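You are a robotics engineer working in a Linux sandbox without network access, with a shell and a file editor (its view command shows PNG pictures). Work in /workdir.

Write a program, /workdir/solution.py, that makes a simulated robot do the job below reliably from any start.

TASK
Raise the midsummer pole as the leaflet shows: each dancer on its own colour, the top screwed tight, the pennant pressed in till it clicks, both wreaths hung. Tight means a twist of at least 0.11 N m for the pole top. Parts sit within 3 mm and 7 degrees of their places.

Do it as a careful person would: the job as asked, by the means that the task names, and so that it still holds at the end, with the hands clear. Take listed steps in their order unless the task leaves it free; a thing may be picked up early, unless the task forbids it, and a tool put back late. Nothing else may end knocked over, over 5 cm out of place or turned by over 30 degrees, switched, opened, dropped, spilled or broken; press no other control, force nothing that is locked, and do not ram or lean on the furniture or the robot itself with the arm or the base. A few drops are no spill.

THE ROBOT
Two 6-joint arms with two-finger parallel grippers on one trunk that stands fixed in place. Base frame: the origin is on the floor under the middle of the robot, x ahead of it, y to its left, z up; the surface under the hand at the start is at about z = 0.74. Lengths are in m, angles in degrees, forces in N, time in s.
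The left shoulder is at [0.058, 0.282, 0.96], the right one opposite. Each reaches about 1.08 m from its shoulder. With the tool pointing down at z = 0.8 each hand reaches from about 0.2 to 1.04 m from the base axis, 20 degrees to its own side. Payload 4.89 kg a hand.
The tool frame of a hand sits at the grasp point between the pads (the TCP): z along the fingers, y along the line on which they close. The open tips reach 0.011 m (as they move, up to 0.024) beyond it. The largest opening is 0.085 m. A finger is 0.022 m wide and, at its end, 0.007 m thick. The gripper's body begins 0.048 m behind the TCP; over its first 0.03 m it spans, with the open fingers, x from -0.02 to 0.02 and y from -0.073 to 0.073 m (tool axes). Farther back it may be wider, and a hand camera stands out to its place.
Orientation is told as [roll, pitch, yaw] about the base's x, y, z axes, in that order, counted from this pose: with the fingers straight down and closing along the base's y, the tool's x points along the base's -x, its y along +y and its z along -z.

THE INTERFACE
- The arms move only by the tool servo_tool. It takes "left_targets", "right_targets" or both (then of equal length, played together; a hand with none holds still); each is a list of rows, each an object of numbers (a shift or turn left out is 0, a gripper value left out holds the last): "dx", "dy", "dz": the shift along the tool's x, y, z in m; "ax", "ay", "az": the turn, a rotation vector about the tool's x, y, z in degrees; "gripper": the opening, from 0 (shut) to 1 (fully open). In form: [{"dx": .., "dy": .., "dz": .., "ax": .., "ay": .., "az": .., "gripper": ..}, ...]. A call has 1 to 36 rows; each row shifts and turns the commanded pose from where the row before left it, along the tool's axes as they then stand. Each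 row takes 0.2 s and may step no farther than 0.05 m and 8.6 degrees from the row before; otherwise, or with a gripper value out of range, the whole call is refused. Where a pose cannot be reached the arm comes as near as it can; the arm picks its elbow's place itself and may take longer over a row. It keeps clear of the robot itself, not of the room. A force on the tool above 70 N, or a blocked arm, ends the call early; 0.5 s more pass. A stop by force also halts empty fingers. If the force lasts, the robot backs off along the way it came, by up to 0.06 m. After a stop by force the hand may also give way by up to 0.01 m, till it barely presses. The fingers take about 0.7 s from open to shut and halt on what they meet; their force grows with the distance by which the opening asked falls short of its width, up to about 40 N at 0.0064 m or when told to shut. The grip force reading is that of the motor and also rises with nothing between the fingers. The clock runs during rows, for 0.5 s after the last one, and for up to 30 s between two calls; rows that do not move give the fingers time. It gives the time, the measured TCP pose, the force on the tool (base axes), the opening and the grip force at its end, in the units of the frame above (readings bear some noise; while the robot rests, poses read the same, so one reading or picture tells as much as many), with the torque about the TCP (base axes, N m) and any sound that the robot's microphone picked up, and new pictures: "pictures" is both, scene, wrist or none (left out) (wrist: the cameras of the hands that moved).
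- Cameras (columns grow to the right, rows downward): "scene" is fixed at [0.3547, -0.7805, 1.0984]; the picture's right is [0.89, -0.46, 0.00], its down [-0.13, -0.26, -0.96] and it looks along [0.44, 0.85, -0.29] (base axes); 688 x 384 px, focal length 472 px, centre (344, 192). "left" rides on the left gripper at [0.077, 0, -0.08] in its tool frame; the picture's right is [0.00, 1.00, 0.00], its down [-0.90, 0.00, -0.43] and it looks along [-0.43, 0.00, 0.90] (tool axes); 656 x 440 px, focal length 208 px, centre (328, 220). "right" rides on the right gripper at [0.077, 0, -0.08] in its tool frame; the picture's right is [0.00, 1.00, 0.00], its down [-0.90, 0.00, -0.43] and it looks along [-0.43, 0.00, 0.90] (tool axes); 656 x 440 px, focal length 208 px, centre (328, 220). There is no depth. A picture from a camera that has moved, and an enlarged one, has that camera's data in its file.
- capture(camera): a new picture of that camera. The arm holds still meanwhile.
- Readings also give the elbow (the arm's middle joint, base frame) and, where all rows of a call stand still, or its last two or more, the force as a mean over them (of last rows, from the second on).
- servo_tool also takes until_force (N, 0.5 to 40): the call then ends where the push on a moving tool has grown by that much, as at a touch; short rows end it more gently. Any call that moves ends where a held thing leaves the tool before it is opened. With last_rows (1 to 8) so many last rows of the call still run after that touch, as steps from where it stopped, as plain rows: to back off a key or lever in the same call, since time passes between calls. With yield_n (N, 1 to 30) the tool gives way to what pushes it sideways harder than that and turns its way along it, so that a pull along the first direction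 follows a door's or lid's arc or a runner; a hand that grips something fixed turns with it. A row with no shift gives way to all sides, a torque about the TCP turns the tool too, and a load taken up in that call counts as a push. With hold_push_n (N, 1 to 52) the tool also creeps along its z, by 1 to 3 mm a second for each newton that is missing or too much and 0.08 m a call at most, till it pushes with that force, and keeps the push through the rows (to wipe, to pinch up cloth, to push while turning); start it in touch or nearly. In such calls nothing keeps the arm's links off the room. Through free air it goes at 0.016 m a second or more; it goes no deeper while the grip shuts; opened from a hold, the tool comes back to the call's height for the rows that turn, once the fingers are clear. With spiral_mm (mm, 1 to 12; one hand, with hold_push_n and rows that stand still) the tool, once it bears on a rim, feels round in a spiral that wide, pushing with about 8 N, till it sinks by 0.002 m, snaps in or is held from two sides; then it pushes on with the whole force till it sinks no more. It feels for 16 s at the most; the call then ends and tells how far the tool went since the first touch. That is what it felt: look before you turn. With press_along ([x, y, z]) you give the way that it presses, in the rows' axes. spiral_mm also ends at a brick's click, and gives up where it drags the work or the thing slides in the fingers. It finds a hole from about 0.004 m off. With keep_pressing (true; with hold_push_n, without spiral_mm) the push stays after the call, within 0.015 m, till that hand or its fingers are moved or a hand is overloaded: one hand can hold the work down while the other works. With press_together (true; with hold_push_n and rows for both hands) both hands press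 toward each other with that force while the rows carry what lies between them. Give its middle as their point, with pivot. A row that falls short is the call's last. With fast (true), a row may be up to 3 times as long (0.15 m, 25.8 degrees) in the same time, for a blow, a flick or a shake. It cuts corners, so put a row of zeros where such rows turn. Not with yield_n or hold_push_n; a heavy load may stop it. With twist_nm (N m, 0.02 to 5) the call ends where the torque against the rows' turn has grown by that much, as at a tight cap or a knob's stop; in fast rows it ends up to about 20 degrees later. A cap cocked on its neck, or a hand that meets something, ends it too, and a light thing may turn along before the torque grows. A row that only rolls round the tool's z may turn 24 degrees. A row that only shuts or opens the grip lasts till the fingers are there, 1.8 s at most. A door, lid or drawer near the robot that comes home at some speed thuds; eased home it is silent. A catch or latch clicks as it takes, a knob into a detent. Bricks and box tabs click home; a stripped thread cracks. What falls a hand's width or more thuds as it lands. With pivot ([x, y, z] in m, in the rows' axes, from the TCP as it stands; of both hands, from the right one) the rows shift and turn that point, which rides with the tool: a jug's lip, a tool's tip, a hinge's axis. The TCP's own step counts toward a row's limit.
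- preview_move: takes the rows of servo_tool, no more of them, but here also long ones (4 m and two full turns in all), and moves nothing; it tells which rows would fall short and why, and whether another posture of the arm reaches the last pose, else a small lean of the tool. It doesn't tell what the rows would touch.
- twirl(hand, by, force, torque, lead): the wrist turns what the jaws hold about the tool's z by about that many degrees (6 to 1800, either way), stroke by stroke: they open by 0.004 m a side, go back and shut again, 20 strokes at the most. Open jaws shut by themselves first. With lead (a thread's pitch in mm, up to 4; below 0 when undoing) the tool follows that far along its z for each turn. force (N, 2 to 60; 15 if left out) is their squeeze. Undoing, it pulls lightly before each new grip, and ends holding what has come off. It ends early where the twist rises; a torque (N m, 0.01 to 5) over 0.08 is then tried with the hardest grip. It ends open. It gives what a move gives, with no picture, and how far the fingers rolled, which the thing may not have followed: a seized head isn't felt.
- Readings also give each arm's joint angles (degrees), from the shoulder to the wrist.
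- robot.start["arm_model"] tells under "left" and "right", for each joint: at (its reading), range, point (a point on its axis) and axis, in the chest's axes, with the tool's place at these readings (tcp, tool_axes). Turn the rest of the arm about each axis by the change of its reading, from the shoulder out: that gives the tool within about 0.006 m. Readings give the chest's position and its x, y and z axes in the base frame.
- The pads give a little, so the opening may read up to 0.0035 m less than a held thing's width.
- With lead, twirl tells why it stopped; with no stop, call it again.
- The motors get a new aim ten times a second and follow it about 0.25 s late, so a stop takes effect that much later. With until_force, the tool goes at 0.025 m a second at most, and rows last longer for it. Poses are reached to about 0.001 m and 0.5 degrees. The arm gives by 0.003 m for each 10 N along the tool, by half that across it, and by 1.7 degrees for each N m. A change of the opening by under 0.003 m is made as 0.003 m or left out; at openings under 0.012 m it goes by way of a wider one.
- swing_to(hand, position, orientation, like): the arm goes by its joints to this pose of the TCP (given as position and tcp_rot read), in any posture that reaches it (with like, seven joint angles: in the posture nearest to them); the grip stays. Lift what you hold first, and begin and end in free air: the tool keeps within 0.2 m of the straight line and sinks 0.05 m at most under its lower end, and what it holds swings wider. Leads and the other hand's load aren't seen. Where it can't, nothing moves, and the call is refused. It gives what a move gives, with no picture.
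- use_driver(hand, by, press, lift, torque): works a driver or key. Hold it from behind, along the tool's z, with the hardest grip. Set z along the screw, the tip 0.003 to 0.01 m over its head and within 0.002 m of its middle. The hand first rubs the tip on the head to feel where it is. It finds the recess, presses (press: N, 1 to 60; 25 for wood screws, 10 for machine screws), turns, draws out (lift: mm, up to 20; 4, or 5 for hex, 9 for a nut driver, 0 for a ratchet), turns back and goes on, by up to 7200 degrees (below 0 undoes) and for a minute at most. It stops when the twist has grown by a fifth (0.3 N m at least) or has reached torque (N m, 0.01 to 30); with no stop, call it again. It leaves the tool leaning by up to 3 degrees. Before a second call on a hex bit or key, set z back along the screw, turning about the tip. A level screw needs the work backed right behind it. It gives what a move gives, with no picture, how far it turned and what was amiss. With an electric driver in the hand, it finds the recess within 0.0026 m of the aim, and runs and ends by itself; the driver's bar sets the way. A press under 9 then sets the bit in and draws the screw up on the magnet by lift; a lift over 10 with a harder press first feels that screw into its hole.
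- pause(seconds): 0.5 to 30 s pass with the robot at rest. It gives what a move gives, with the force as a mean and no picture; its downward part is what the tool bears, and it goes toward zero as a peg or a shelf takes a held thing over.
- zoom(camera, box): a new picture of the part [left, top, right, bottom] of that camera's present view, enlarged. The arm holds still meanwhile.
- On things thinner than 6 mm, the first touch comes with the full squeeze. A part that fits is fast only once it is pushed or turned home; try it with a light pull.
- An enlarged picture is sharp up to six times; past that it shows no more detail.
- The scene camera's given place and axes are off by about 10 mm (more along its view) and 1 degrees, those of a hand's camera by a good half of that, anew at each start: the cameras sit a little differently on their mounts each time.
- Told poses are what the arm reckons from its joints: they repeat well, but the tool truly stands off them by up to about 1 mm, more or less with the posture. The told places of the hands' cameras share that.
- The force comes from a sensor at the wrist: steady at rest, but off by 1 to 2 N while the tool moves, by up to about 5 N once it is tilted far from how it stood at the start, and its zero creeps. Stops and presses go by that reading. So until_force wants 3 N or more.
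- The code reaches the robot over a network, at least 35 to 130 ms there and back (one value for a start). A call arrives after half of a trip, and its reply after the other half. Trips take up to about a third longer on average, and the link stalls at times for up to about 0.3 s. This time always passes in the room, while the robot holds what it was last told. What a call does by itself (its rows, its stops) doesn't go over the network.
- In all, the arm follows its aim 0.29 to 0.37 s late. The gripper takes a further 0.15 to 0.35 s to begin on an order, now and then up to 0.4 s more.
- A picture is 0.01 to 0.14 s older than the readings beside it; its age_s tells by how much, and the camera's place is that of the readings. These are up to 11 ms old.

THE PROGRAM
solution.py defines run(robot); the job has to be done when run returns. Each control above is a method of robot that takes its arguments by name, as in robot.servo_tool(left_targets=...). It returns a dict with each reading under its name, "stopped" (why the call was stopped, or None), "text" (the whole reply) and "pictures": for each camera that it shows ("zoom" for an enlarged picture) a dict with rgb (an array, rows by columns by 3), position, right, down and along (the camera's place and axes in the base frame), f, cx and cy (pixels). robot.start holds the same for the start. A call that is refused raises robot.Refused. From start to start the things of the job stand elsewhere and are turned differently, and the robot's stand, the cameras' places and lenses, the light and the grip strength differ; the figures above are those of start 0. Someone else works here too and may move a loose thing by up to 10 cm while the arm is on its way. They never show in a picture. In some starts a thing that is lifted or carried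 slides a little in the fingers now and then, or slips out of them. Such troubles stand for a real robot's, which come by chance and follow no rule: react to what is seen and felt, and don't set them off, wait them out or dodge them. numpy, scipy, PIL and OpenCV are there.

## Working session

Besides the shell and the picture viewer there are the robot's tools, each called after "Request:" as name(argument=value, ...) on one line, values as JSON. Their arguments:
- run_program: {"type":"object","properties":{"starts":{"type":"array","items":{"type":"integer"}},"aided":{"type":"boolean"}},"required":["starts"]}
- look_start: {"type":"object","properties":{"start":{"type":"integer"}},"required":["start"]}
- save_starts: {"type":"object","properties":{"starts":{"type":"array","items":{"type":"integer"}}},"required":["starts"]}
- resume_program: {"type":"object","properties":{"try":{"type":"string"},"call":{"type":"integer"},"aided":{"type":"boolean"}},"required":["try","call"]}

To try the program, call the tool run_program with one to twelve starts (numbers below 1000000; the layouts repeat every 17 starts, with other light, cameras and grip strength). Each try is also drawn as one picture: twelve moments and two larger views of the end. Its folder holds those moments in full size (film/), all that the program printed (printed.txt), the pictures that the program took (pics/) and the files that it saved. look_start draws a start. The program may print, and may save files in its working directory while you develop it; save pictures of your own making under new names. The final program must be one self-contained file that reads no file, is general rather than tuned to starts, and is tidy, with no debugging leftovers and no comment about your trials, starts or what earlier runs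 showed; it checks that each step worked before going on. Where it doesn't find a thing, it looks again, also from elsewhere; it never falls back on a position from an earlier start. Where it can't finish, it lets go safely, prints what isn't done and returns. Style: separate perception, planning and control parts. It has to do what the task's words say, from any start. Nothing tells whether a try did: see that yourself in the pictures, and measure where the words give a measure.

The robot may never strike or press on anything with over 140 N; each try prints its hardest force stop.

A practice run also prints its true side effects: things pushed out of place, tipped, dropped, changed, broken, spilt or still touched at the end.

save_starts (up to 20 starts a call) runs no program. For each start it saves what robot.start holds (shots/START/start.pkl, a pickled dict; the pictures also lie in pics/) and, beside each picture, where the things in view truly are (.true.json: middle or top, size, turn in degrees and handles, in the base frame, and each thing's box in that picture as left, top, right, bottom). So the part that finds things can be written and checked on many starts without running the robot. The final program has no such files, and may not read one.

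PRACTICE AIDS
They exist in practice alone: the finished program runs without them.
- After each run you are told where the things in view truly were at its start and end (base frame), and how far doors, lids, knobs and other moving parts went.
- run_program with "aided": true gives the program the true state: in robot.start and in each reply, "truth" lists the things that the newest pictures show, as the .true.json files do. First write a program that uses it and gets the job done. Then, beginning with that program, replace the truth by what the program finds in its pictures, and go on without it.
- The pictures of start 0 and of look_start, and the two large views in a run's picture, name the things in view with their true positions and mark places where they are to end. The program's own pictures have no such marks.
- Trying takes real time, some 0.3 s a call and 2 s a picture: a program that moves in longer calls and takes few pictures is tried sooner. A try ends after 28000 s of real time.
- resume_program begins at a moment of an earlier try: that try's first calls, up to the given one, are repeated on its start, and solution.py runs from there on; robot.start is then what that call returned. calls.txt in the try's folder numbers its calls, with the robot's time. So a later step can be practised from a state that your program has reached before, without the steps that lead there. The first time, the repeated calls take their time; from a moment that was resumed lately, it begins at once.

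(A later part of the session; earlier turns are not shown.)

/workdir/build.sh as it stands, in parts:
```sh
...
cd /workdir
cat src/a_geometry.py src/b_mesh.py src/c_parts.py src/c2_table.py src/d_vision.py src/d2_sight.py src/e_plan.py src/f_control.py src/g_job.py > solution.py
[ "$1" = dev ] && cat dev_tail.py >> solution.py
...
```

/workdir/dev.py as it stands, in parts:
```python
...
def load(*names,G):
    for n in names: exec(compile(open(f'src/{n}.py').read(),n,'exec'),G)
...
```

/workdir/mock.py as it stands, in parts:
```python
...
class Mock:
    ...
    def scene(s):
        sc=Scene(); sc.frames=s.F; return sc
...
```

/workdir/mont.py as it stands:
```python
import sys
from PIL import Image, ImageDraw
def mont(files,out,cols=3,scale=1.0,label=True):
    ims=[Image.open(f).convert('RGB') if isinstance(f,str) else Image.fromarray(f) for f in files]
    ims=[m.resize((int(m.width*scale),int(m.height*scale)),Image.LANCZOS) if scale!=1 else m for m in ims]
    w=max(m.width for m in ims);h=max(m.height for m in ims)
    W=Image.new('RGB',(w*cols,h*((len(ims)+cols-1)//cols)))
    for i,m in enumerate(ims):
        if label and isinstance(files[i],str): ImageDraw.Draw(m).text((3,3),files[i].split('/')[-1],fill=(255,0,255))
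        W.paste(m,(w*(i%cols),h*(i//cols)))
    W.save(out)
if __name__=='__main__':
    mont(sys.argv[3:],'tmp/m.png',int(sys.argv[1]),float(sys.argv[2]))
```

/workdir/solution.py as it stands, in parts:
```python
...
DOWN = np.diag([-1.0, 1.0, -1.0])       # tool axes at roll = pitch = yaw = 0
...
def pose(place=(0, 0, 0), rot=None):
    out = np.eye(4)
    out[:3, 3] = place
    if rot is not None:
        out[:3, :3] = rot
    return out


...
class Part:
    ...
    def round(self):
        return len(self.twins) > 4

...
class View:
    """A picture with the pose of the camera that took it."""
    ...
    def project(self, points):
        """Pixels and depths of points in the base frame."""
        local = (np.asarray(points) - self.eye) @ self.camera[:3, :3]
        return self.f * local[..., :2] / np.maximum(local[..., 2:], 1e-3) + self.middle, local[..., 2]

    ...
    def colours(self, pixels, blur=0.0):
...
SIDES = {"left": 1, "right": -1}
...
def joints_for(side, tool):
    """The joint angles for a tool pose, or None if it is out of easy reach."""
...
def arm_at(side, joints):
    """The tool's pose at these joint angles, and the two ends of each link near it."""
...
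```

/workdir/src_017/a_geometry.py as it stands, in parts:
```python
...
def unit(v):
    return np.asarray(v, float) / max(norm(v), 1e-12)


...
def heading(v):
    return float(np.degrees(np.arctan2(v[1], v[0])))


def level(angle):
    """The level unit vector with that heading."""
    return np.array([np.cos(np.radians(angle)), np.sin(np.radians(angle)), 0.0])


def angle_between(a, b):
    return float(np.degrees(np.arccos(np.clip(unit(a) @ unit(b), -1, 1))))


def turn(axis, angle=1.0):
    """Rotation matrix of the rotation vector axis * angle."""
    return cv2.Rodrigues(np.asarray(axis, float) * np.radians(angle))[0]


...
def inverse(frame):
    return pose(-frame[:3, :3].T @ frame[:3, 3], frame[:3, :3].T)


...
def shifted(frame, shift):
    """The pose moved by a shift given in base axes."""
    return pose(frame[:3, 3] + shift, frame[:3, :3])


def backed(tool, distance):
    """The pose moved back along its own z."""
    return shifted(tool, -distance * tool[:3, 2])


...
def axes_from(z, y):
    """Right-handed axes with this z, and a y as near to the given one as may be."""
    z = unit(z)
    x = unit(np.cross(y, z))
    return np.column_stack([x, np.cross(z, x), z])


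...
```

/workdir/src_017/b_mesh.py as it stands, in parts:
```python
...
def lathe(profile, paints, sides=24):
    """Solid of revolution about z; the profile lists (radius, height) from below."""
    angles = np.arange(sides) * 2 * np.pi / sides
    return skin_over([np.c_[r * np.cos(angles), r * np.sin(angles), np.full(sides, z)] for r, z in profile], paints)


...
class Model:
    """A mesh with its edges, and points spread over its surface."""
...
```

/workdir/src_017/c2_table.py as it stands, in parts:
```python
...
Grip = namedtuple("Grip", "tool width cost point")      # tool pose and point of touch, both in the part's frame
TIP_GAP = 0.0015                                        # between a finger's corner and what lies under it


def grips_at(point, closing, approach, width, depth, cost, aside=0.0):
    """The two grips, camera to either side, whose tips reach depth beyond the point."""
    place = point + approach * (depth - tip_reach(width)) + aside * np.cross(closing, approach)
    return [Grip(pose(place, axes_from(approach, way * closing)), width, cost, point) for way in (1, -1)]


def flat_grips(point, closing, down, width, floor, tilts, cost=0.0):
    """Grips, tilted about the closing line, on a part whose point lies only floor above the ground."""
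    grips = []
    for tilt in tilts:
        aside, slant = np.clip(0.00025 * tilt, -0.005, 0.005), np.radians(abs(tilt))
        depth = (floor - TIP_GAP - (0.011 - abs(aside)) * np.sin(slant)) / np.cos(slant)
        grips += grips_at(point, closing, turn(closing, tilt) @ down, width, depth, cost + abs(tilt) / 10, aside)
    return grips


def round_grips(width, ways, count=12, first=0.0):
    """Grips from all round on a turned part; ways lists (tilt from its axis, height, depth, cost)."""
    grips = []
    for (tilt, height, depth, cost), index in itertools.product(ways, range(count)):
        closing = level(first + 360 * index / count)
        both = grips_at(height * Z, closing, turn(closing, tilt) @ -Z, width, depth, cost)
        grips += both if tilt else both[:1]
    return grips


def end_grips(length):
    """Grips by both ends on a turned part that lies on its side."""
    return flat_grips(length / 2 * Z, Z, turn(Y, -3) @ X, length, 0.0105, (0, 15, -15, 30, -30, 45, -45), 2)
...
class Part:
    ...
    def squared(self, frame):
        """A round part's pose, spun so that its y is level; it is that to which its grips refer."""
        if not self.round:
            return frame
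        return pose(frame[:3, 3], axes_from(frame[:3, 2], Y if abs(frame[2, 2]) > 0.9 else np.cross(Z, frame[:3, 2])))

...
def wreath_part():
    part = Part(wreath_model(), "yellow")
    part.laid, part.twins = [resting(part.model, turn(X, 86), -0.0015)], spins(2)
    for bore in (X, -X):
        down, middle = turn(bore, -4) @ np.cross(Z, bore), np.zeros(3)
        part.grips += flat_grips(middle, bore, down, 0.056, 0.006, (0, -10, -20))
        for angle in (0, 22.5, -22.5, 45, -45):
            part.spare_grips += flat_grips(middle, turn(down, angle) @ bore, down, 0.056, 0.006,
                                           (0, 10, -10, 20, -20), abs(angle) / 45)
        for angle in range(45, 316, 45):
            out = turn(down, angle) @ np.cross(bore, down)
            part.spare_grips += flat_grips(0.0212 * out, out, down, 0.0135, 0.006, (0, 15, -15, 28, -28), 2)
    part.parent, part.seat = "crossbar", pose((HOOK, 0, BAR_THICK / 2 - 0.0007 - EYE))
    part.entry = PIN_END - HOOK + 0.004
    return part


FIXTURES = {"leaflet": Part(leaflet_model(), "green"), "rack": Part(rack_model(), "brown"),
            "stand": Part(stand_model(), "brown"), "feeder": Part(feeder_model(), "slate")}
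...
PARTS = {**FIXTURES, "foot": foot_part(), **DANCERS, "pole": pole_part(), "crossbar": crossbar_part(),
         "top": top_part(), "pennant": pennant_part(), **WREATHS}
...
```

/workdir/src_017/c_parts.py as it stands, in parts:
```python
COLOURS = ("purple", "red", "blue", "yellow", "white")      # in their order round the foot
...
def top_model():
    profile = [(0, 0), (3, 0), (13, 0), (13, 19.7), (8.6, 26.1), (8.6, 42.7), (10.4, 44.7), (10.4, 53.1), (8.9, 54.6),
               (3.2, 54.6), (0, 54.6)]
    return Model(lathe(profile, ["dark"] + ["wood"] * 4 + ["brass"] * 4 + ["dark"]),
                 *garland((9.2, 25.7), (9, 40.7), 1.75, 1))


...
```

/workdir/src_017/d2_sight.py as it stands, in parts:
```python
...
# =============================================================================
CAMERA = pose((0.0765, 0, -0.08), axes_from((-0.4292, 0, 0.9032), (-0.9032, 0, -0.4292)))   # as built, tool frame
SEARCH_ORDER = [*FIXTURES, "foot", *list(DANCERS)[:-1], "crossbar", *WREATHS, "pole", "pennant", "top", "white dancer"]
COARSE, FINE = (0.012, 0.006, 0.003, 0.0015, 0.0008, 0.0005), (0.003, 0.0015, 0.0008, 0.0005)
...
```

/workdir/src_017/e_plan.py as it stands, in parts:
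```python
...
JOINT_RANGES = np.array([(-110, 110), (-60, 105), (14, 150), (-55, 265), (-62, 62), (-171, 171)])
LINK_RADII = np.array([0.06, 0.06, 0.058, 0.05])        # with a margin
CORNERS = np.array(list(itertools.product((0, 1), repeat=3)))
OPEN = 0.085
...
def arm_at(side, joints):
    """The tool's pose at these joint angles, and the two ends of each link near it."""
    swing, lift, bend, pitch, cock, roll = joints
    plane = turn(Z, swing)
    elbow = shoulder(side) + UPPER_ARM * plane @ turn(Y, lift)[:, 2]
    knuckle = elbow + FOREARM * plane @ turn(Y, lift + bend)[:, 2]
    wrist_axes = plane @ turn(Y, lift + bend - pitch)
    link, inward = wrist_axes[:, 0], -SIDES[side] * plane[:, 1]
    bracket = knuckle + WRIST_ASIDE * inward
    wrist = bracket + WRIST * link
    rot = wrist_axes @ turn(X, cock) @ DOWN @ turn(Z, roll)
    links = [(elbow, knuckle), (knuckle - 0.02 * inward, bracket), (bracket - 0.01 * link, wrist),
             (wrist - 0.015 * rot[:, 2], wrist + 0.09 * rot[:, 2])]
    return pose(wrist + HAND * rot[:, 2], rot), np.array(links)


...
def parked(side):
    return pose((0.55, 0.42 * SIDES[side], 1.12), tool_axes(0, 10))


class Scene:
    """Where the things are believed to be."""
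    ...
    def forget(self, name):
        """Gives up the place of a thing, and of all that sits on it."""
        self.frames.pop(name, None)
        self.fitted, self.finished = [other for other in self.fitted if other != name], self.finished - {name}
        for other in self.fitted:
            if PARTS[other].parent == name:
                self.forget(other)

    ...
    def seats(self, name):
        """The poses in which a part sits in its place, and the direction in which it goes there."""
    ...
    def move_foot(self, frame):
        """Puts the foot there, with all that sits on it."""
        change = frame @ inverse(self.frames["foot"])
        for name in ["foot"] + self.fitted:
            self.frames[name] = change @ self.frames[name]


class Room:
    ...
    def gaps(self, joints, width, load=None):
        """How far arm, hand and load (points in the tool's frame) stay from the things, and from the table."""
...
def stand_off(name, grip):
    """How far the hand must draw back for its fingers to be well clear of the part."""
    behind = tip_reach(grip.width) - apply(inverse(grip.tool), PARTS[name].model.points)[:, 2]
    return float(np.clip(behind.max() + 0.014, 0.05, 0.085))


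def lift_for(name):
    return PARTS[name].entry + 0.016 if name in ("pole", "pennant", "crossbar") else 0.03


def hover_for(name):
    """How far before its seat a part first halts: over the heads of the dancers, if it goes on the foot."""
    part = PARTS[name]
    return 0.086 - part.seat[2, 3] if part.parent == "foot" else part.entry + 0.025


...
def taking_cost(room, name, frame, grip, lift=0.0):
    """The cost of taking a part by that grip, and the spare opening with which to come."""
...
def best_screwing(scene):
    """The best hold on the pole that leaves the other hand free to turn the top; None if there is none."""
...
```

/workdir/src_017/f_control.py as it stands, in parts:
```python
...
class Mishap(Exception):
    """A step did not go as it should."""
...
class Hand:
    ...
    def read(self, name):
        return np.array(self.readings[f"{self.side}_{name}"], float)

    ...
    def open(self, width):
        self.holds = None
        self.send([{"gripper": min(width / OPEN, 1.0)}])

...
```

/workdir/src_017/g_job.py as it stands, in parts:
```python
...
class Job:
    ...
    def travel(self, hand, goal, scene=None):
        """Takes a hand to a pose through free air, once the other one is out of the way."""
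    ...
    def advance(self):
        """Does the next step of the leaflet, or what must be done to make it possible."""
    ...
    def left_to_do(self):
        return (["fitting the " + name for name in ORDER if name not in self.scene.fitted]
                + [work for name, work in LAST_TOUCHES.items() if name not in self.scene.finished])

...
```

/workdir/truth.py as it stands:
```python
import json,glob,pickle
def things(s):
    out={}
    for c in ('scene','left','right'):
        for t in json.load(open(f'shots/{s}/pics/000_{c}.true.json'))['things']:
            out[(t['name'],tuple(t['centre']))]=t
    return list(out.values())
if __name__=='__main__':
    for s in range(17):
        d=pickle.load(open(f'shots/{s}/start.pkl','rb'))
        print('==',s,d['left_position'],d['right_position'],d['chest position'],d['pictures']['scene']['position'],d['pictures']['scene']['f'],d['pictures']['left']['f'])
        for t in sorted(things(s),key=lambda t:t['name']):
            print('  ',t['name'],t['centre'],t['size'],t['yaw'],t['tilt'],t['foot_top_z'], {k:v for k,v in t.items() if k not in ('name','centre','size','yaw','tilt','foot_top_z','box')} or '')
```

```bash
cd /workdir; grep -n "leant\|touch" runs/01[567]_start*/trace.txt | grep -v "first touch" | cut -c1-170 | head -20; python - <<'E'
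import pickle
L=pickle.load(open('/workdir/runs/017_start4/log.pkl','rb'))['log']
for i in (427,428,429,430,431): 
    o=L[i][2]
    if 'left_position' in o: print(i,o['left_position'],o['left_tcp_rot'],o['left_joint angles'],o['left_elbow'],o['right_position'], [l for l in o['text'].split('\n') if 'leant' in l])
E
ls runs/017_start4 runs/017_start4/film; grep -n "43[01] " runs/017_start4/calls.txt | head -5
```

```text
runs/017_start4/trace.txt:319: 430  908.3   !! ['the left forearm leant on something, up to 4 N']
runs/017_start4/trace.txt:320: 431  909.5   !! ['the left forearm leant on something, up to 5 N']
427 [0.7683, 0.0507, 0.884] [5.1, -86.0, -8.9] [23.9, 63.7, 0.0, 88.7, 238.2, 110.0, 1.1] [0.406, 0.2602, 1.1479] [0.5497, -0.4205, 1.1195] []
428 [0.7669, 0.0316, 0.8828] [5.1, -86.0, -9.0] [25.6, 64.5, 0.0, 86.5, 236.7, 111.7, 1.2] [0.403, 0.2479, 1.1431] [0.5497, -0.4205, 1.1195] []
429 [0.7669, 0.0317, 0.881] [5.1, -86.0, -8.9] [25.6, 64.7, 0.0, 86.4, 236.9, 111.7, 1.2] [0.4041, 0.2481, 1.1409] [0.5496, -0.4205, 1.1196] ['the left forearm leant on something, up to 4 N']
430 [0.7669, 0.0317, 0.881] [5.1, -86.0, -9.0] [25.6, 64.7, 0.0, 86.4, 236.9, 111.7, 1.2] [0.404, 0.2469, 1.141] [0.5497, -0.4205, 1.1195] ['the left forearm leant on something, up to 5 N']
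431 [0.7173, 0.0348, 0.8844] [5.1, -86.0, -8.9] [27.6, 61.9, 0.0, 94.4, 242.0, 113.7, 1.4] [0.389, 0.24, 1.1599] [0.5497, -0.4205, 1.1195] []
runs/017_start4:
calls.txt
film
film.png
log.pkl
pics
printed.txt
solution.py
trace.txt

runs/017_start4/film:
00_0s.png
01_37s.png
02_78s.png
03_109s.png
04_171s.png
05_248s.png
06_315s.png
07_447s.png
08_554s.png
09_689s.png
10_948s.png
11_999s.png
430:430 909.5 s servo_tool
431:431 912.3 s servo_tool
```

```bash
cd /workdir; cat > t16.py <<'E'
import pickle,numpy as np,sys
from solution import *
np.set_printoptions(precision=3,suppress=True)
for run in sys.argv[1:]:
    L=pickle.load(open(f'/workdir/runs/{run}/log.pkl','rb'))['log']
    worst={}
    for i,(n,k,o) in enumerate(L):
        if 'left_position' not in o: continue
        for s in SIDES:
            T=pose(o[s+'_position'],Rotation.from_euler('xyz',o[s+'_tcp_rot'],degrees=True).as_matrix()@DOWN)
            j=joints_for(s,T)
            if j is None: continue
            links=arm_at(s,j)[1]
            if links[:,:,2].min()<.81: print(run,i,s,links[0,1],links[1,1],links[2,1],[l for l in o['text'].split('\n') if 'leant' in l])
E
python t16.py 017_start4 017_start0 017_start6 | awk 'NR%2==0' | cut -c1-170; python mont.py 1 1.5 runs/017_start4/film/10_948s.png
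```

```text
017_start4 420 left [0.574 0.206 0.801] [0.522 0.083 0.801] [0.529 0.08  0.9  ] []
017_start4 424 left [0.576 0.19  0.8  ] [0.521 0.068 0.8  ] [0.528 0.065 0.9  ] []
017_start4 426 left [0.576 0.19  0.8  ] [0.521 0.068 0.8  ] [0.528 0.065 0.9  ] []
017_start4 428 left [0.577 0.172 0.8  ] [0.519 0.051 0.8  ] [0.526 0.048 0.9  ] []
017_start4 430 left [0.577 0.172 0.798] [0.519 0.051 0.798] [0.526 0.048 0.898] ['the left forearm leant on something, up to 5 N']
017_start0 327 right [ 0.605 -0.36   0.818] [ 0.591 -0.227  0.818] [ 0.651 -0.22   0.897] []
017_start0 525 left [0.48  0.318 0.8  ] [0.449 0.188 0.8  ] [0.455 0.186 0.9  ] []
017_start0 531 left [0.487 0.281 0.801] [0.446 0.154 0.801] [0.453 0.152 0.9  ] []
017_start0 533 left [0.486 0.284 0.799] [0.445 0.157 0.799] [0.451 0.155 0.899] []
017_start0 535 left [0.486 0.283 0.8  ] [0.445 0.155 0.8  ] [0.452 0.153 0.9  ] []
017_start0 537 left [0.491 0.263 0.798] [0.445 0.137 0.798] [0.452 0.134 0.898] []
017_start0 539 left [0.448 0.259 0.798] [0.397 0.135 0.798] [0.403 0.133 0.898] []
017_start0 551 left [0.53  0.062 0.803] [ 0.448 -0.044  0.803] [ 0.456 -0.05   0.903] []
017_start0 555 left [0.533 0.056 0.799] [ 0.451 -0.05   0.799] [ 0.458 -0.056  0.899] []
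017_start0 559 left [0.53  0.066 0.799] [ 0.449 -0.041  0.799] [ 0.456 -0.046  0.899] []
017_start0 561 left [0.53  0.067 0.799] [ 0.45  -0.04   0.799] [ 0.457 -0.046  0.899] []
017_start0 563 left [0.527 0.087 0.797] [ 0.449 -0.022  0.797] [ 0.456 -0.027  0.897] []
017_start0 565 left [0.484 0.079 0.8  ] [ 0.399 -0.026  0.8  ] [ 0.407 -0.032  0.899] []
017_start6 411 left [0.505 0.12  0.799] [0.43  0.009 0.799] [0.436 0.005 0.899] []
017_start6 417 left [0.504 0.141 0.802] [0.433 0.028 0.802] [0.44  0.023 0.902] []
017_start6 419 left [0.505 0.141 0.799] [0.433 0.027 0.799] [0.439 0.023 0.899] []
017_start6 421 left [0.504 0.162 0.8  ] [0.436 0.046 0.8  ] [0.442 0.043 0.9  ] []
017_start6 423 left [0.503 0.165 0.795] [0.437 0.049 0.795] [0.442 0.046 0.895] []
017_start6 425 left [0.459 0.17  0.797] [0.388 0.057 0.797] [0.393 0.054 0.897] []
```

View /workdir/tmp/m.png

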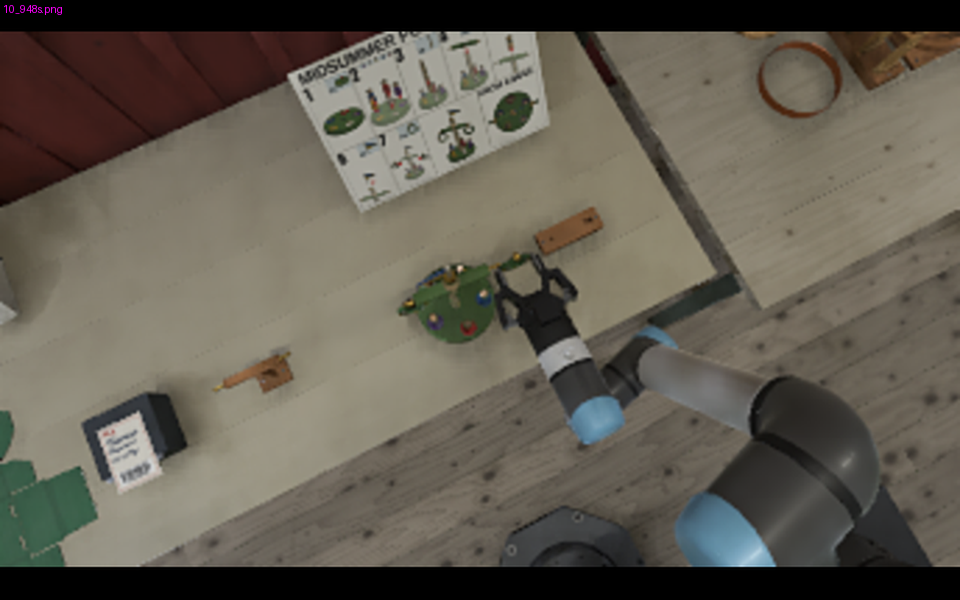

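```bash
cd /workdir; cat > t17.py <<'E'
import pickle,numpy as np,sys,cv2
from solution import *
from mont import mont
ims=[]
for s in range(17):
    d=pickle.load(open(f'shots/{s}/start.pkl','rb')); out=[]
    for side in SIDES:
        p=d['pictures'][side]; C=pose(p['position'],np.column_stack([p['right'],p['down'],p['along']]))
        v=View(p,C,(180,170,150)); y0=d[side+'_position'][1]
        xs=np.arange(.5,.75,.001); ys=y0+np.arange(-.25,.25,.001)
        P=np.stack(np.broadcast_arrays(xs[::-1,None],ys[None,::-1],.74),-1); px=v.project(P)[0]
        im=np.clip(v.colours(px)*[180,170,150],0,255).astype(np.uint8)
        g=im.astype(float).mean(2)[::-1]; dg=np.median(g[4:]-g[:-4],axis=1); out.append(round(xs[np.argmax(dg)+2],3))
        if s in (4,0): 
            im=np.ascontiguousarray(im); im[149,::4]=(255,0,0); ims.append(im)
    print(s,out,end='; ')
mont(ims,'tmp/m.png',2,1)
E
python t17.py
```

```text
0 [np.float64(0.599), np.float64(0.612)]; 1 [np.float64(0.607), np.float64(0.616)]; 2 [np.float64(0.604), np.float64(0.612)]; 3 [np.float64(0.614), np.float64(0.602)]; 4 [np.float64(0.604), np.float64(0.616)]; 5 [np.float64(0.61), np.float64(0.615)]; 6 [np.float64(0.615), np.float64(0.612)]; 7 [np.float64(0.609), np.float64(0.61)]; 8 [np.float64(0.611), np.float64(0.611)]; 9 [np.float64(0.609), np.float64(0.615)]; 10 [np.float64(0.615), np.float64(0.613)]; 11 [np.float64(0.611), np.float64(0.611)]; 12 [np.float64(0.601), np.float64(0.616)]; 13 [np.float64(0.608), np.float64(0.61)]; 14 [np.float64(0.611), np.float64(0.608)]; 15 [np.float64(0.606), np.float64(0.615)]; 16 [np.float64(0.6), np.float64(0.617)]; 
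```

View /workdir/tmp/m.png

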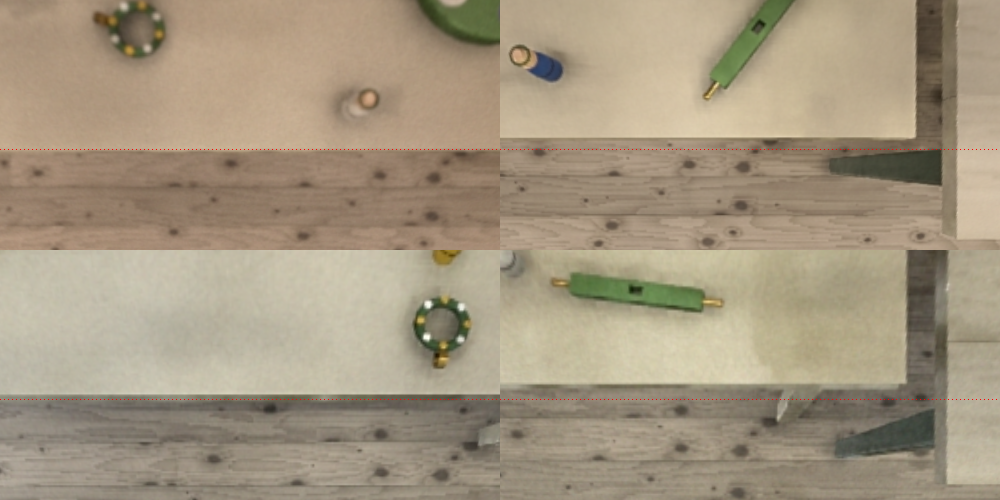

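```bash
cd /workdir; grep -H "MISHAP\|left the tool\|thud" runs/01[567]_start*/trace.txt | cut -c6-130; for s in 0 6; do grep "nip_up\|roll_by 5 \|press_\|snap\|any .*wreath" runs/017_start$s/trace.txt | cut -c1-130; done
```

```text
015_start0/trace.txt: 250  544.6   MISHAP the pole is not in its place
015_start3/trace.txt: 277  582.1     MISHAP the pole does not go in
015_start5/trace.txt: 295  590.5     MISHAP the pole does not go in
016_start0/trace.txt: 722 1193.9   MISHAP the right arm was held up
016_start0/trace.txt: 811 1324.5       !! ['stopped in row 4 (right hand): the held thing left the tool; the commanded pose i
016_start0/trace.txt: 855 1386.1   MISHAP the left arm was held up
016_start0/trace.txt: 928 1496.3       !! ['stopped in row 4 (right hand): the held thing left the tool; the commanded pose i
016_start0/trace.txt: 976 1560.1   MISHAP the left arm was held up
016_start0/trace.txt:1102 1875.3     MISHAP the pennant does not go in
016_start0/trace.txt:1203 2130.6     MISHAP the pennant does not go in
016_start0/trace.txt:1204 2134.3       !! ['heard: thud', 'stopped in row 15 (right hand): the held thing left the tool; the 
016_start0/trace.txt:1205 2136.3       MISHAP the pennant slipped out of the fingers
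016_start0/trace.txt:1238 2198.0   MISHAP not found: pennant
016_start0/trace.txt:1269 2272.4   MISHAP not found: pennant
016_start0/trace.txt:1304 2357.1   MISHAP not found: blue dancer, pennant, yellow dancer
016_start0/trace.txt:1339 2468.0   MISHAP not found: pennant, yellow dancer
016_start0/trace.txt:1375 2587.0   MISHAP not found: crossbar, pennant, top, yellow dancer
016_start0/trace.txt:1412 2706.7   MISHAP not found: crossbar, top, yellow dancer
016_start2/trace.txt: 596 1025.1   MISHAP the foot is not where it was
016_start2/trace.txt: 742 1365.0     MISHAP the pennant does not go in
016_start2/trace.txt: 803 1478.7   !! ['heard: thud']
016_start2/trace.txt: 806 1482.6   MISHAP the pennant is not in its place
016_start2/trace.txt: 841 1547.8   MISHAP not found: pennant
016_start2/trace.txt: 877 1622.7   MISHAP not found: pennant
016_start2/trace.txt: 913 1712.2   MISHAP not found: pennant, red dancer
016_start2/trace.txt: 948 1804.8   MISHAP not found: pennant
016_start2/trace.txt: 986 1901.7   MISHAP not found: pennant
016_start2/trace.txt:1019 1994.9   MISHAP not found: pennant
016_start2/trace.txt:1051 2092.7   MISHAP not found: pennant, pole, top
016_start2/trace.txt:1085 2209.4   MISHAP not found: pennant, pole
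016_start2/trace.txt:1123 2330.7   MISHAP not found: pennant, pole
016_start4/trace.txt: 465  915.5       !! ['stopped in row 3 (right hand): the held thing left the tool; the commanded pose i
016_start4/trace.txt: 523  991.8   MISHAP the left arm was held up
016_start4/trace.txt: 660 1191.7       !! ['stopped in row 3 (right hand): the held thing left the tool; the commanded pose i
016_start4/trace.txt: 662 1194.0       !! ['stopped in row 3 (right hand): the held thing left the tool; the commanded pose i
016_start4/trace.txt: 743 1289.7       !! ['stopped in row 2 (right hand): the held thing left the tool; the commanded pose i
016_start4/trace.txt: 749 1300.7   MISHAP the left arm was held up
016_start4/trace.txt: 797 1408.9   MISHAP the fingers met something on their way
016_start4/trace.txt: 838 1504.1   MISHAP not found: crossbar
016_start4/trace.txt: 874 1603.5   MISHAP not found: crossbar
016_start4/trace.txt: 911 1699.0   MISHAP not found: crossbar
016_start4/trace.txt: 946 1800.8   MISHAP not found: crossbar
016_start4/trace.txt:1019 2016.4   MISHAP not found: white dancer
016_start4/trace.txt:1057 2118.6   MISHAP not found: pole, white dancer
016_start4/trace.txt:1093 2233.8   MISHAP not found: pole, white dancer
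016_start6/trace.txt: 587  963.1     MISHAP the foot is not where it was
016_start6/trace.txt: 690 1233.4     MISHAP the pennant does not go in
016_start6/trace.txt: 698 1266.9     MISHAP the pennant does not go back
016_start6/trace.txt: 740 1343.2   MISHAP not found: pennant
016_start6/trace.txt: 775 1412.1   MISHAP not found: pennant
016_start6/trace.txt: 813 1483.9   MISHAP not found: pennant
016_start6/trace.txt: 844 1546.6   MISHAP not found: pennant
016_start6/trace.txt: 878 1612.9   MISHAP not found: pennant
016_start6/trace.txt: 913 1679.9   MISHAP not found: pennant
016_start6/trace.txt: 949 1747.1   MISHAP not found: pennant
016_start6/trace.txt: 986 1816.8   MISHAP not found: pennant
016_start6/trace.txt:1017 1880.1   MISHAP not found: pennant
017_start0/trace.txt: 324  768.1     MISHAP the top does not go in
017_start2/trace.txt: 135  335.5       !! ['stopped in row 28 (left hand): the held thing left the tool; the commanded pose i
017_start2/trace.txt: 136  337.6       MISHAP the red dancer slipped out of the fingers
017_start2/trace.txt: 222  511.3     MISHAP the fingers missed the right wreath
 437 1022.3     nip_up left [-0.8 -2.8 1000.0] 0.01017
 438 1023.7       roll_by 5 2.5 -> 0 roll 23 at[710.2 68.5 951.8] F[-0.6 -0.5 -0.5] M[0.06 -0.08 0.09] w24.0
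 439 1025.0       roll_by 5 2.5 -> 0 roll 28 at[710.2 68.5 951.8] F[-1.0 -0.2 0.0] M[-0.01 -0.14 0.11] w24.0
 440 1026.4       roll_by 5 2.5 -> 0 roll 33 at[710.2 68.4 951.7] F[-1.0 -0.1 0.7] M[0.03 0.01 0.15] w24.0
 441 1027.8       roll_by 5 2.5 -> 0 roll 38 at[710.2 68.4 951.7] F[-0.8 -0.3 0.2] M[0.03 -0.03 0.20] w24.0
 442 1029.1       roll_by 5 2.5 -> 0 roll 42 at[710.2 68.4 951.7] F[-0.7 -0.7 0.1] M[0.06 -0.05 0.23] w24.0
 443 1030.4       roll_by 5 2.5 -> 0 roll 47 at[710.1 68.3 951.7] F[-1.2 -0.7 0.2] M[0.03 -0.11 0.28] w24.0
 506 1179.0   press_home right 30
 511 1184.7     !! ['heard: snap']
 542 1240.0   ~ any left wreath sup 0.96 sc 0.65 at [706.8 140.3 879.6] d [-2.9 0.5 -0.1] [-0.1 3.8 0.1]
 567 1298.7   ~ any right wreath sup 0.98 sc 0.67 at [712.2 -4.7 879.4] d [1.9 -0.8 0.3] [-0.3 -3.2 -0.1]
 301  652.3     nip_up left [-3.7 -2.9 1000.0] 0.0005867
 302  653.6       roll_by 5 2.5 -> 0 roll 43 at[708.9 70.9 952.0] F[0.2 -0.2 0.4] M[-0.01 0.00 0.08] w24.0
 303  654.9       roll_by 5 2.5 -> 0 roll 48 at[709.0 70.9 952.0] F[-0.1 -1.0 0.4] M[0.11 -0.04 0.10] w24.0
 304  656.3       roll_by 5 2.5 -> 0 roll 53 at[709.0 70.9 952.0] F[-0.5 -0.2 0.7] M[0.01 -0.09 0.13] w24.0
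 305  657.6       roll_by 5 2.5 -> 0 roll 58 at[709.0 70.8 952.0] F[-0.2 0.3 0.0] M[-0.06 0.01 0.18] w24.0
 306  658.9       roll_by 5 2.5 -> 0 roll 63 at[708.9 70.8 952.0] F[0.1 -0.2 1.0] M[0.00 0.04 0.23] w24.0
 307  660.2       roll_by 5 2.5 -> 0 roll 68 at[708.7 70.7 952.0] F[-0.8 -0.3 1.3] M[0.03 -0.01 0.18] w24.0
 308  661.5       roll_by 5 2.5 -> 0 roll 72 at[708.7 70.7 952.0] F[-0.6 0.1 0.9] M[0.00 -0.09 0.24] w24.0
 309  662.8       roll_by 5 2.5 -> 0 roll 77 at[708.7 70.7 952.0] F[-0.2 -0.2 1.0] M[-0.01 -0.01 0.29] w24.0
 341  720.9   press_home right 30
 356  739.1 press_pennant
 367  760.8   press_home left 34
 372  766.3     !! ['heard: snap']
 401  814.3   ~ any left wreath sup 0.96 sc 0.73 at [720.4 143.2 879.2] d [-2.2 2.0 -0.5] [0.3 2.7 0.1]
 427  869.0   ~ any right wreath sup 0.96 sc 0.63 at [697.7 -0.3 879.3] d [0.9 0.4 0.3] [-0.7 -3.2 -0.2]
```

```bash
cd /workdir; cat tp.py; echo ------; head -30 tq.py; python truth.py | grep -A16 "== 14" | cut -c1-90
```

```text
# offline planner test
from dev import *
import sys,time
load('a_geometry','b_mesh','c_parts','c2_table','d_vision','e_plan',G=globals())
PARK={s:parked(s) for s in SIDES}
def scene_of(s):
    F=pickle.load(open(f'tmp/found{s}.pkl','rb')); sc=Scene(); sc.hands={s:(PARK[s],OPEN) for s in SIDES}
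    for k,v in F.items():
        if k=='wreath':
            v=sorted(v,key=lambda f:-f[1,3]); sc.frames['left wreath'],sc.frames['right wreath']=v
        else:
            n={'bar':'crossbar','pen':'pennant'}.get(k,k+' dancer' if k in COLOURS else k); f=v[0]
            if k=='top': f=pose(f[:3,3],axes_from(f[:3,2],np.cross(Z,f[:3,2])))
            sc.frames[n]=f
    return sc
def lean(T): return angle_between(T[:3,2],-Z)
def go(sc,side,goal,width,load=None,skip=()):
    o=other_side(side)
    if gap(sc.hands[o][0],PARK[o])[0]>.01:
        r=sc.room(o,*skip).route(sc.hands[o][0],PARK[o],sc.hands[o][1]); sc.hands[o]=(PARK[o],OPEN)
        if r is None: print('NOPARK',end=' ')
    r=sc.room(side,*skip).route(sc.hands[side][0],goal,width,load)
    if r is None: print('NOROUTE',side,np.round(sc.hands[side][0][:3,3],2),np.round(goal[:3,3],2),end=' ')
    elif load is not None:
        P=np.array([T[:3,3] for l in r for T in l])
        if P[:,0].min()<.65 or P[:,2].max()>max(goal[2,3],sc.hands[side][0][2,3])+.1: print('[x%.2f z%.2f]'%(P[:,0].min(),P[:,2].max()),end='')
    sc.hands[side]=(goal,width); return r
def do(sc,name,c,way,tag=''):
    f=sc.frames[name]; g=c.grip; T=f@g.tool
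    go(sc,c.side,backed(T,stand_off(name,g)),min(g.width+c.spare,OPEN))
    sc.hands[c.side]=(shifted(T,lift_for(name)*Z),g.width)
    load=apply(inverse(g.tool),PARTS[name].model.cloud[::3])
    r=go(sc,c.side,shifted(c.goal@g.tool,-way*(PARTS[name].entry+.025)),g.width,load,[name])
    sc.frames[name]=c.goal; sc.hands[c.side]=(backed(c.goal@g.tool,stand_off(name,g)),g.width+.008)
    if c.cost>3.3 or tag: print(f'{tag}{name}:{c.side[0]}{c.cost:.1f}({lean(T):.0f},{lean(c.goal@g.tool):.0f})',end=' ')
def test(sc):
    site,bl=plan_site(sc); print('site',np.round(site[:2,3],2),'%d'%heading(site[:3,0]),'mv %.2f %d'%gap(site,sc.frames['foot']),bl or '',end=' ')
    for n in bl:
        c=carry_aside(sc,n,site[:3,3]); do(sc,n,c,-Z,'OFF ')
    c=best_slide(sc,site); print('slide',c and '%s%.1f'%(c.side[0],c.cost),end=' | '); sc.move_foot(site)
    def aside(n):
        c=carry_aside(sc,n)
        if c: do(sc,n,c,-Z,'ASIDE ')
        else: print('NOASIDE',n,end=' ')
    todo=list(DANCERS)
    for m in DANCERS:
        if not carry_home(sc,m,limit=7): aside(m)
    for n in ORDER:
        if n in DANCERS:
            n=min(todo,key=lambda n:(carry_home(sc,n) or [99])[0]); todo.remove(n)
        if n=='pole':
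            for m in ('crossbar','top',*WREATHS):
                if not carry_home(sc,m,limit=7): aside(m)
        c=carry_home(sc,n)
        if not c: aside(n); c=carry_home(sc,n)
        if not c: print('FAIL',n,end=' '); sc.frames[n]=sc.seats(n)[0][0]
        else: do(sc,n,c,sc.seats(n)[1])
        sc.fitted.append(n)
        if n=='top':
            for s in SIDES: go(sc,s,PARK[s],OPEN)
            print('hold',*['%.1f'%(best_hold(sc,s) or [99])[0] for s in SIDES],end=' ')
if __name__=='__main__':
    rng=np.random.default_rng(0)
    for i in range(50):
        side=list(SIDES)[i%2]; j=rng.uniform(JOINT_RANGES[:,0]*.5+JOINT_RANGES[:,1]*.1,JOINT_RANGES[:,1]*.7); T=arm_at(side,j)[0]; k=joints_for(side,T)
        assert k is None or np.abs(k-j).max()<1e-3 or norm((T[:3,3]-HAND*T[:3,2]-shoulder(side))@level(j[0]))>0 and (T[:3,3]-HAND*T[:3,2]-shoulder(side))@level(j[0])<0,(j,k)
    for s in map(int,sys.argv[1:]):
        t0=time.time(); print(s,end=': '); test(scene_of(s)); print('t%.0f'%(time.time()-t0),flush=True)
------
from tp import *
def raw(side,T):
    old=JOINT_RANGES.copy(); JOINT_RANGES[:]=[-999,999]; j=joints_for(side,T); JOINT_RANGES[:]=old; return j
def topview(sc,size=420):
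    img=np.full((size,int(size*2.2),3),230,np.uint8); k=size/.6
    for n,f in sc.frames.items():
        m=PARTS[n].model; P=apply(f,m.spots); C=np.clip(paint_colours(m.paints[m.spot_faces])*170,0,255)
        for p,c in sorted(zip(P.tolist(),C.tolist()),key=lambda e:e[0][2]): cv2.circle(img,(int((.75-p[1])*k),int((1.18-p[0])*k)),2 if n in FIXTURES+('foot',) else 1,c,-1)
    return img
if __name__=='__main__':
    ims=[]
    for s,n in ((2,'right wreath'),(11,'top'),(14,'blue dancer'),(8,'top')):
        sc=scene_of(s); site,_=plan_site(sc); sc.move_foot(site); ims.append(topview(sc)); f=sc.frames[n]; print(s,n,f[:3,3],f[:3,2],f[:3,0])
    mont(ims,'tmp/m.png',2,.9)
== 14 [0.5182, 0.2137, 1.0949] [0.5323, -0.1758, 1.0953] [0.0001, -0.0001, 0.9599] [0.5272
   crossbar [0.65, -0.329, 0.746] [0.17, 0.02, 0.012] 86.0 0 [0.74, 0.752] 
   flower wreath [0.715, 0.13, 0.747] [0.06, 0.018, 0.074] 105.0 86 [0.736, 0.759] 
   flower wreath [0.869, 0.394, 0.747] [0.06, 0.018, 0.074] 57.0 86 [0.736, 0.759] 
   garlanded pole [0.81, -0.39, 0.842] [0.021, 0.021, 0.191] -90.0 0 [0.747, 0.938] 
   maypole foot [0.845, -0.11, 0.756] [0.15, 0.15, 0.032] -2.0 0 [0.74, 0.772] 
   peg dancer [0.897, 0.188, 0.766] [0.024, 0.024, 0.052] -23.0 0 [0.74, 0.792] 
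   peg dancer [1.04, 0.001, 0.766] [0.024, 0.024, 0.052] -50.0 0 [0.74, 0.792] 
   peg dancer [0.728, 0.26, 0.766] [0.024, 0.024, 0.052] 80.0 0 [0.74, 0.792] 
   peg dancer [0.748, 0.308, 0.766] [0.024, 0.024, 0.052] -12.0 0 [0.74, 0.792] 
   peg dancer [0.679, -0.036, 0.766] [0.024, 0.024, 0.052] 125.0 0 [0.74, 0.792] 
   pennant [0.835, -0.306, 0.777] [0.055, 0.006, 0.063] 10.0 2 [0.744, 0.809] 
   pole top [0.743, -0.269, 0.752] [0.026, 0.026, 0.055] -73.0 94 [0.738, 0.767] 
== 15 [0.657, 0.3539, 1.0853] [0.5416, -0.1427, 1.0409] [0.0, -0.0, 0.96] [ 0.7501 -0.713 
   address label [0.785, 0.62, 0.815] [0.076, 0.114, 0.0] -90.0 0 [0.814, 0.816] 
   crossbar [0.972, -0.291, 0.746] [0.17, 0.02, 0.012] -97.0 0 [0.74, 0.752] 
   flower wreath [0.977, 0.144, 0.747] [0.06, 0.018, 0.074] -18.0 86 [0.736, 0.759] 
```

```bash
cd /workdir
python - <<'E'
import re
def sub(f,a,b,n=1):
    s=open(f).read(); assert s.count(a)>=1,(f,a); open(f,'w').write(s.replace(a,b) if n==0 else s.replace(a,b,n))
sub('src/e_plan.py','np.array([0.06, 0.06, 0.058, 0.05])','np.array([0.06, 0.067, 0.058, 0.05])')
sub('src/e_plan.py','(knuckle - 0.02 * inward, bracket)','(knuckle - 0.035 * inward, bracket)')
sub('src/c2_table.py','np.clip(0.00025 * tilt, -0.005, 0.005)','np.clip(0.0003 * tilt, -0.007, 0.007)')
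sub('src/c2_table.py','''                                           (0, 10, -10, 20, -20), abs(angle) / 45)''','''                                           (0, 10, -10, 20, -20, 30, -30, 40, -40), abs(angle) / 45)''')
sub('src/c2_table.py','''0.0135, 0.006, (0, 15, -15, 28, -28), 2)''','''0.0135, 0.006, (0,), 3)''')
sub('src/c2_table.py','''    """Grips from all round on a turned part; ways lists (tilt from its axis, height, depth, cost)."""
    grips = []
    for (tilt, height, depth, cost), index in itertools.product(ways, range(count)):
        closing = level(first + 360 * index / count)
        both = grips_at(height * Z, closing, turn(closing, tilt) @ -Z, width, depth, cost)
        grips += both if tilt else both[:1]
    return grips
''','''    """Grips from all round on a turned part; ways lists (tilt from its axis, height, depth, cost).

    Those cost more in which the camera would see the part end-on."""
    grips = []
    for (tilt, height, depth, cost), index in itertools.product(ways, range(count)):
        closing = level(first + 360 * index / count)
        both = grips_at(height * Z, closing, turn(closing, tilt) @ -Z, width, depth, cost)
        grips += [grip._replace(cost=cost + 2.5 * (abs(unit(grip.tool[:3, :3] @ CAMERA[:3, 3])[2]) > 0.9))
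                  for grip in (both if tilt else both[:1])]
    return grips
''')
line='CAMERA = pose((0.0765, 0, -0.08), axes_from((-0.4292, 0, 0.9032), (-0.9032, 0, -0.4292)))   # as built, tool frame\n'
sub('src/d2_sight.py',line,'')
sub('src/c2_table.py','''and what lies under it
''','''and what lies under it
'''+line)
sub('src/c_parts.py','''               (3.2, 54.6), (0, 54.6)]
    return Model(lathe(profile, ["dark"] + ["wood"] * 4 + ["brass"] * 4 + ["dark"]),''','''               (0, 54.6)]
    return Model(lathe(profile, ["dark"] + ["wood"] * 4 + ["brass"] * 4),''')
E
cat > pl.py <<'E'
# plan-only harness: real step logic and routes, perfect seeing and moving.  pl.py LAYOUT...
import sys,time,pickle,numpy as np
G=globals()
for _n in 'a_geometry b_mesh c_parts c2_table d_vision d2_sight e_plan f_control g_job'.split(): exec(compile(open(f'/workdir/src/{_n}.py').read(),_n,'exec'),G)
def truth(s):
    F=pickle.load(open(f'/workdir/tmp/found{s}.pkl','rb')); out={}
    for k,v in F.items():
        if k=='wreath': out['left wreath'],out['right wreath']=sorted(v,key=lambda f:-f[1,3])
        else: out[{'bar':'crossbar','pen':'pennant'}.get(k,k+' dancer' if k in COLOURS else k)]=v[0]
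    return {n:PARTS[n].squared(f) for n,f in out.items()}
class FH:
    def __init__(s,side): s.side=side; s.aim=parked(side); s.holds=None; s.held=None; s.opening=OPEN; s.way_out=None
    def follow(s,legs,pace=1): s.aim=legs[-1][-1]
    @property
    def tool(s): return s.aim
    @property
    def roll(s): return joints_for(s.side,s.aim)[5]
lean=lambda T: angle_between(T[:3,2],-Z)
class P(Job):
    def __init__(s,frames):
        s.scene=Scene(); s.scene.frames=frames; s.hands={h:FH(h) for h in SIDES}; s.site=None; s.out=[]; s.attempt=None
    def carry(s,name,c,way,hover,tag):
        h=s.hands[c.side]; g=c.grip; T=s.scene.frames[name]@g.tool
        s.travel(h,backed(T,stand_off(name,g))); h.opening=g.width; h.aim=shifted(T,lift_for(name)*Z); h.holds,h.held=name,inverse(g.tool); s.scene.forget(name)
        s.travel(h,shifted(c.goal@g.tool,-way*hover)); h.holds=None; h.opening+=.008; h.aim=backed(c.goal@g.tool,stand_off(name,g)); s.scene.frames[name]=PARTS[name].squared(c.goal)
        if tag or c.cost>3.3 or lean(T)>25: s.out.append(f'{tag}{name.split()[0]}:{c.side[0]}{c.cost:.1f}w{g.width*1e3:.0f}({lean(T):.0f},{lean(c.goal@g.tool):.0f})')
    def set_aside(s,n,c): s.carry(n,c,-Z,.025,'^')
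    def fit_in(s,n,c): s.carry(n,c,s.scene.seats(n)[1],hover_for(n),''); s.scene.fitted.append(n); s.scene.finished|={n}-{'top'}
    def slide_foot(s,c): s.scene.move_foot(c.goal); s.out.append('foot%.0f,%.0f,%.0f'%(*c.goal[:2,3]*1e3,heading(c.goal[:3,0])))
    def tighten(s):
        h=best_screwing(s.scene)
        if h is None: raise Mishap('no hold')
        s.out.append('hold%s%.1f'%(h.side[0],h.cost)); s.scene.finished.add('top')
    def go(s):
        try:
            for _ in range(40):
                if not s.left_to_do(): return True
                s.advance()
        except Mishap as e: s.out.append('FAIL '+str(e))
if __name__=='__main__':
    for l in map(int,sys.argv[1:]):
        t=time.time(); p=P(truth(l)); p.go(); print(l,*p.out,'t%.0f'%(time.time()-t),flush=True)
E
export OMP_NUM_THREADS=1 OPENBLAS_NUM_THREADS=1; (python pl.py 0 1 2 3 4 5 6 7 8 > tmp/pa.txt 2>&1 & python pl.py 9 10 11 12 13 14 15 16 > tmp/pb.txt 2>&1; wait); cat tmp/pa.txt tmp/pb.txt
```

```text
0 foot710,70,90 ^left:l2.4w56(0,0) top:l4.2w26(8,86) holdr0.5 t24
1 ^crossbar:r0.6w20(0,0) foot720,20,-90 purple:l2.4w23(30,30) ^top:r4.3w26(46,48) ^right:l2.1w56(0,0) holdr0.5 t17
2 foot740,-30,100 ^top:l5.8w26(8,8) ^right:l6.5w56(30,30) top:l3.8w26(8,86) holdl0.5 t32
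3 ^crossbar:l3.8w20(0,0) foot770,-50,90 top:r4.0w26(8,86) holdl0.5 t15
4 ^yellow:l0.2w23(0,0) foot780,-50,90 ^left:l2.3w56(10,10) top:r4.6w26(8,86) holdl0.5 t15
5 foot720,20,-90 ^left:l4.4w14(0,0) ^right:l1.6w56(0,0) top:r3.7w26(8,86) holdr0.5 t17
6 foot710,70,80 top:r4.4w26(8,86) holdl0.5 t21
7 foot740,-30,-90 white:l1.8w23(30,30) ^top:r7.1w26(12,12) top:l3.8w26(8,86) holdr0.5 t20
8 foot730,-10,-90 blue:l2.1w23(30,30) ^top:l7.9w26(32,32) ^left:l5.6w56(30,30) ^right:l1.8w56(0,0) top:l3.7w26(8,86) holdr0.5 t21
9 foot750,0,90 ^crossbar:r5.7w20(0,0) top:r4.3w26(46,48) holdr0.5 t20
10 foot750,0,80 top:l6.3w26(46,48) holdl0.5 left:l4.9w56(10,76) t15
11 foot720,10,90 ^top:r7.6w55(15,15) top:r3.9w26(8,86) holdr0.5 t17
12 ^blue:r0.2w23(0,0) foot720,-10,90 ^left:l4.8w56(10,10) ^right:l2.8w56(0,0) top:r6.4w26(46,48) holdl0.5 pennant:r3.5w6(0,0) t22
13 foot720,0,-90 top:r4.2w26(8,86) holdr0.5 t15
14 foot780,-50,-90 FAIL no hand can bring the blue dancer to its place t8
15 foot720,20,-100 ^right:l4.1w56(20,20) top:r3.8w26(46,48) holdl0.5 left:l3.6w56(20,66) t16
16 ^crossbar:l3.0w20(0,0) foot740,-60,-90 white:l1.8w23(30,30) ^top:r8.2w26(12,12) ^left:l3.0w56(10,10) ^right:l2.8w56(10,10) top:r4.1w26(8,86) holdr0.5 t26
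```

```bash
cd /workdir; cat > t18.py <<'E'
from pl import *
np.set_printoptions(precision=3,suppress=True,linewidth=160)
p=P(truth(14)); 
for n,f in p.scene.frames.items():
    if n in FIXTURES or 'blue' in n: print(n,f[:3,3],'%.0f'%heading(f[:3,0]))
p.go(); sc=p.scene; print(p.out,sc.fitted)
n='blue dancer'; f=sc.frames[n]
for side in SIDES:
    room=sc.room(side,n)
    for g in PARTS[n].grips+PARTS[n].spare_grips:
        T=f@g.tool; j=joints_for(side,T)
        if j is not None and T[2,0]>0: print(side,'%.0f'%lean(T),j.round(0),np.array(room.gaps(j,g.width)),taking_cost(room,n,f,g,.03))
E
python t18.py
```

```text
leaflet [ 1.093 -0.041  0.741] -92
rack [ 0.811 -0.35   0.74 ] -90
stand [0.808 0.268 0.74 ] 88
feeder [0.812 0.525 0.74 ] -81
blue dancer [1.04  0.001 0.74 ] 0
['foot780,-50,-90', 'FAIL no hand can bring the blue dancer to its place'] ['purple dancer', 'yellow dancer', 'white dancer', 'red dancer']
left 45 [ -13.   87.   20.  151.  -12. -168.] [-0.043  0.003] (inf, 0.0)
left 46 [ -13.   87.   19.  151.  -12. -168.] [-0.041  0.009] (inf, 0.0)
left 55 [  -9.   90.   18.  157.  -29. -157.] [-0.06   0.008] (inf, 0.0)
left 55 [ -12.   87.   25.  166.  -14. -170.] [-0.054  0.008] (inf, 0.0)
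right 45 [ 13.  87.  20. 150.  12. 168.] [-0.011  0.003] (inf, 0.0)
right 46 [ 13.  87.  19. 151.  12. 168.] [-0.01   0.009] (inf, 0.0)
right 55 [ 13.  88.  25. 166.  14. 170.] [-0.047  0.008] (inf, 0.0)
right 55 [  9.  91.  17. 157.  29. 158.] [-0.023  0.008] (inf, 0.0)
```

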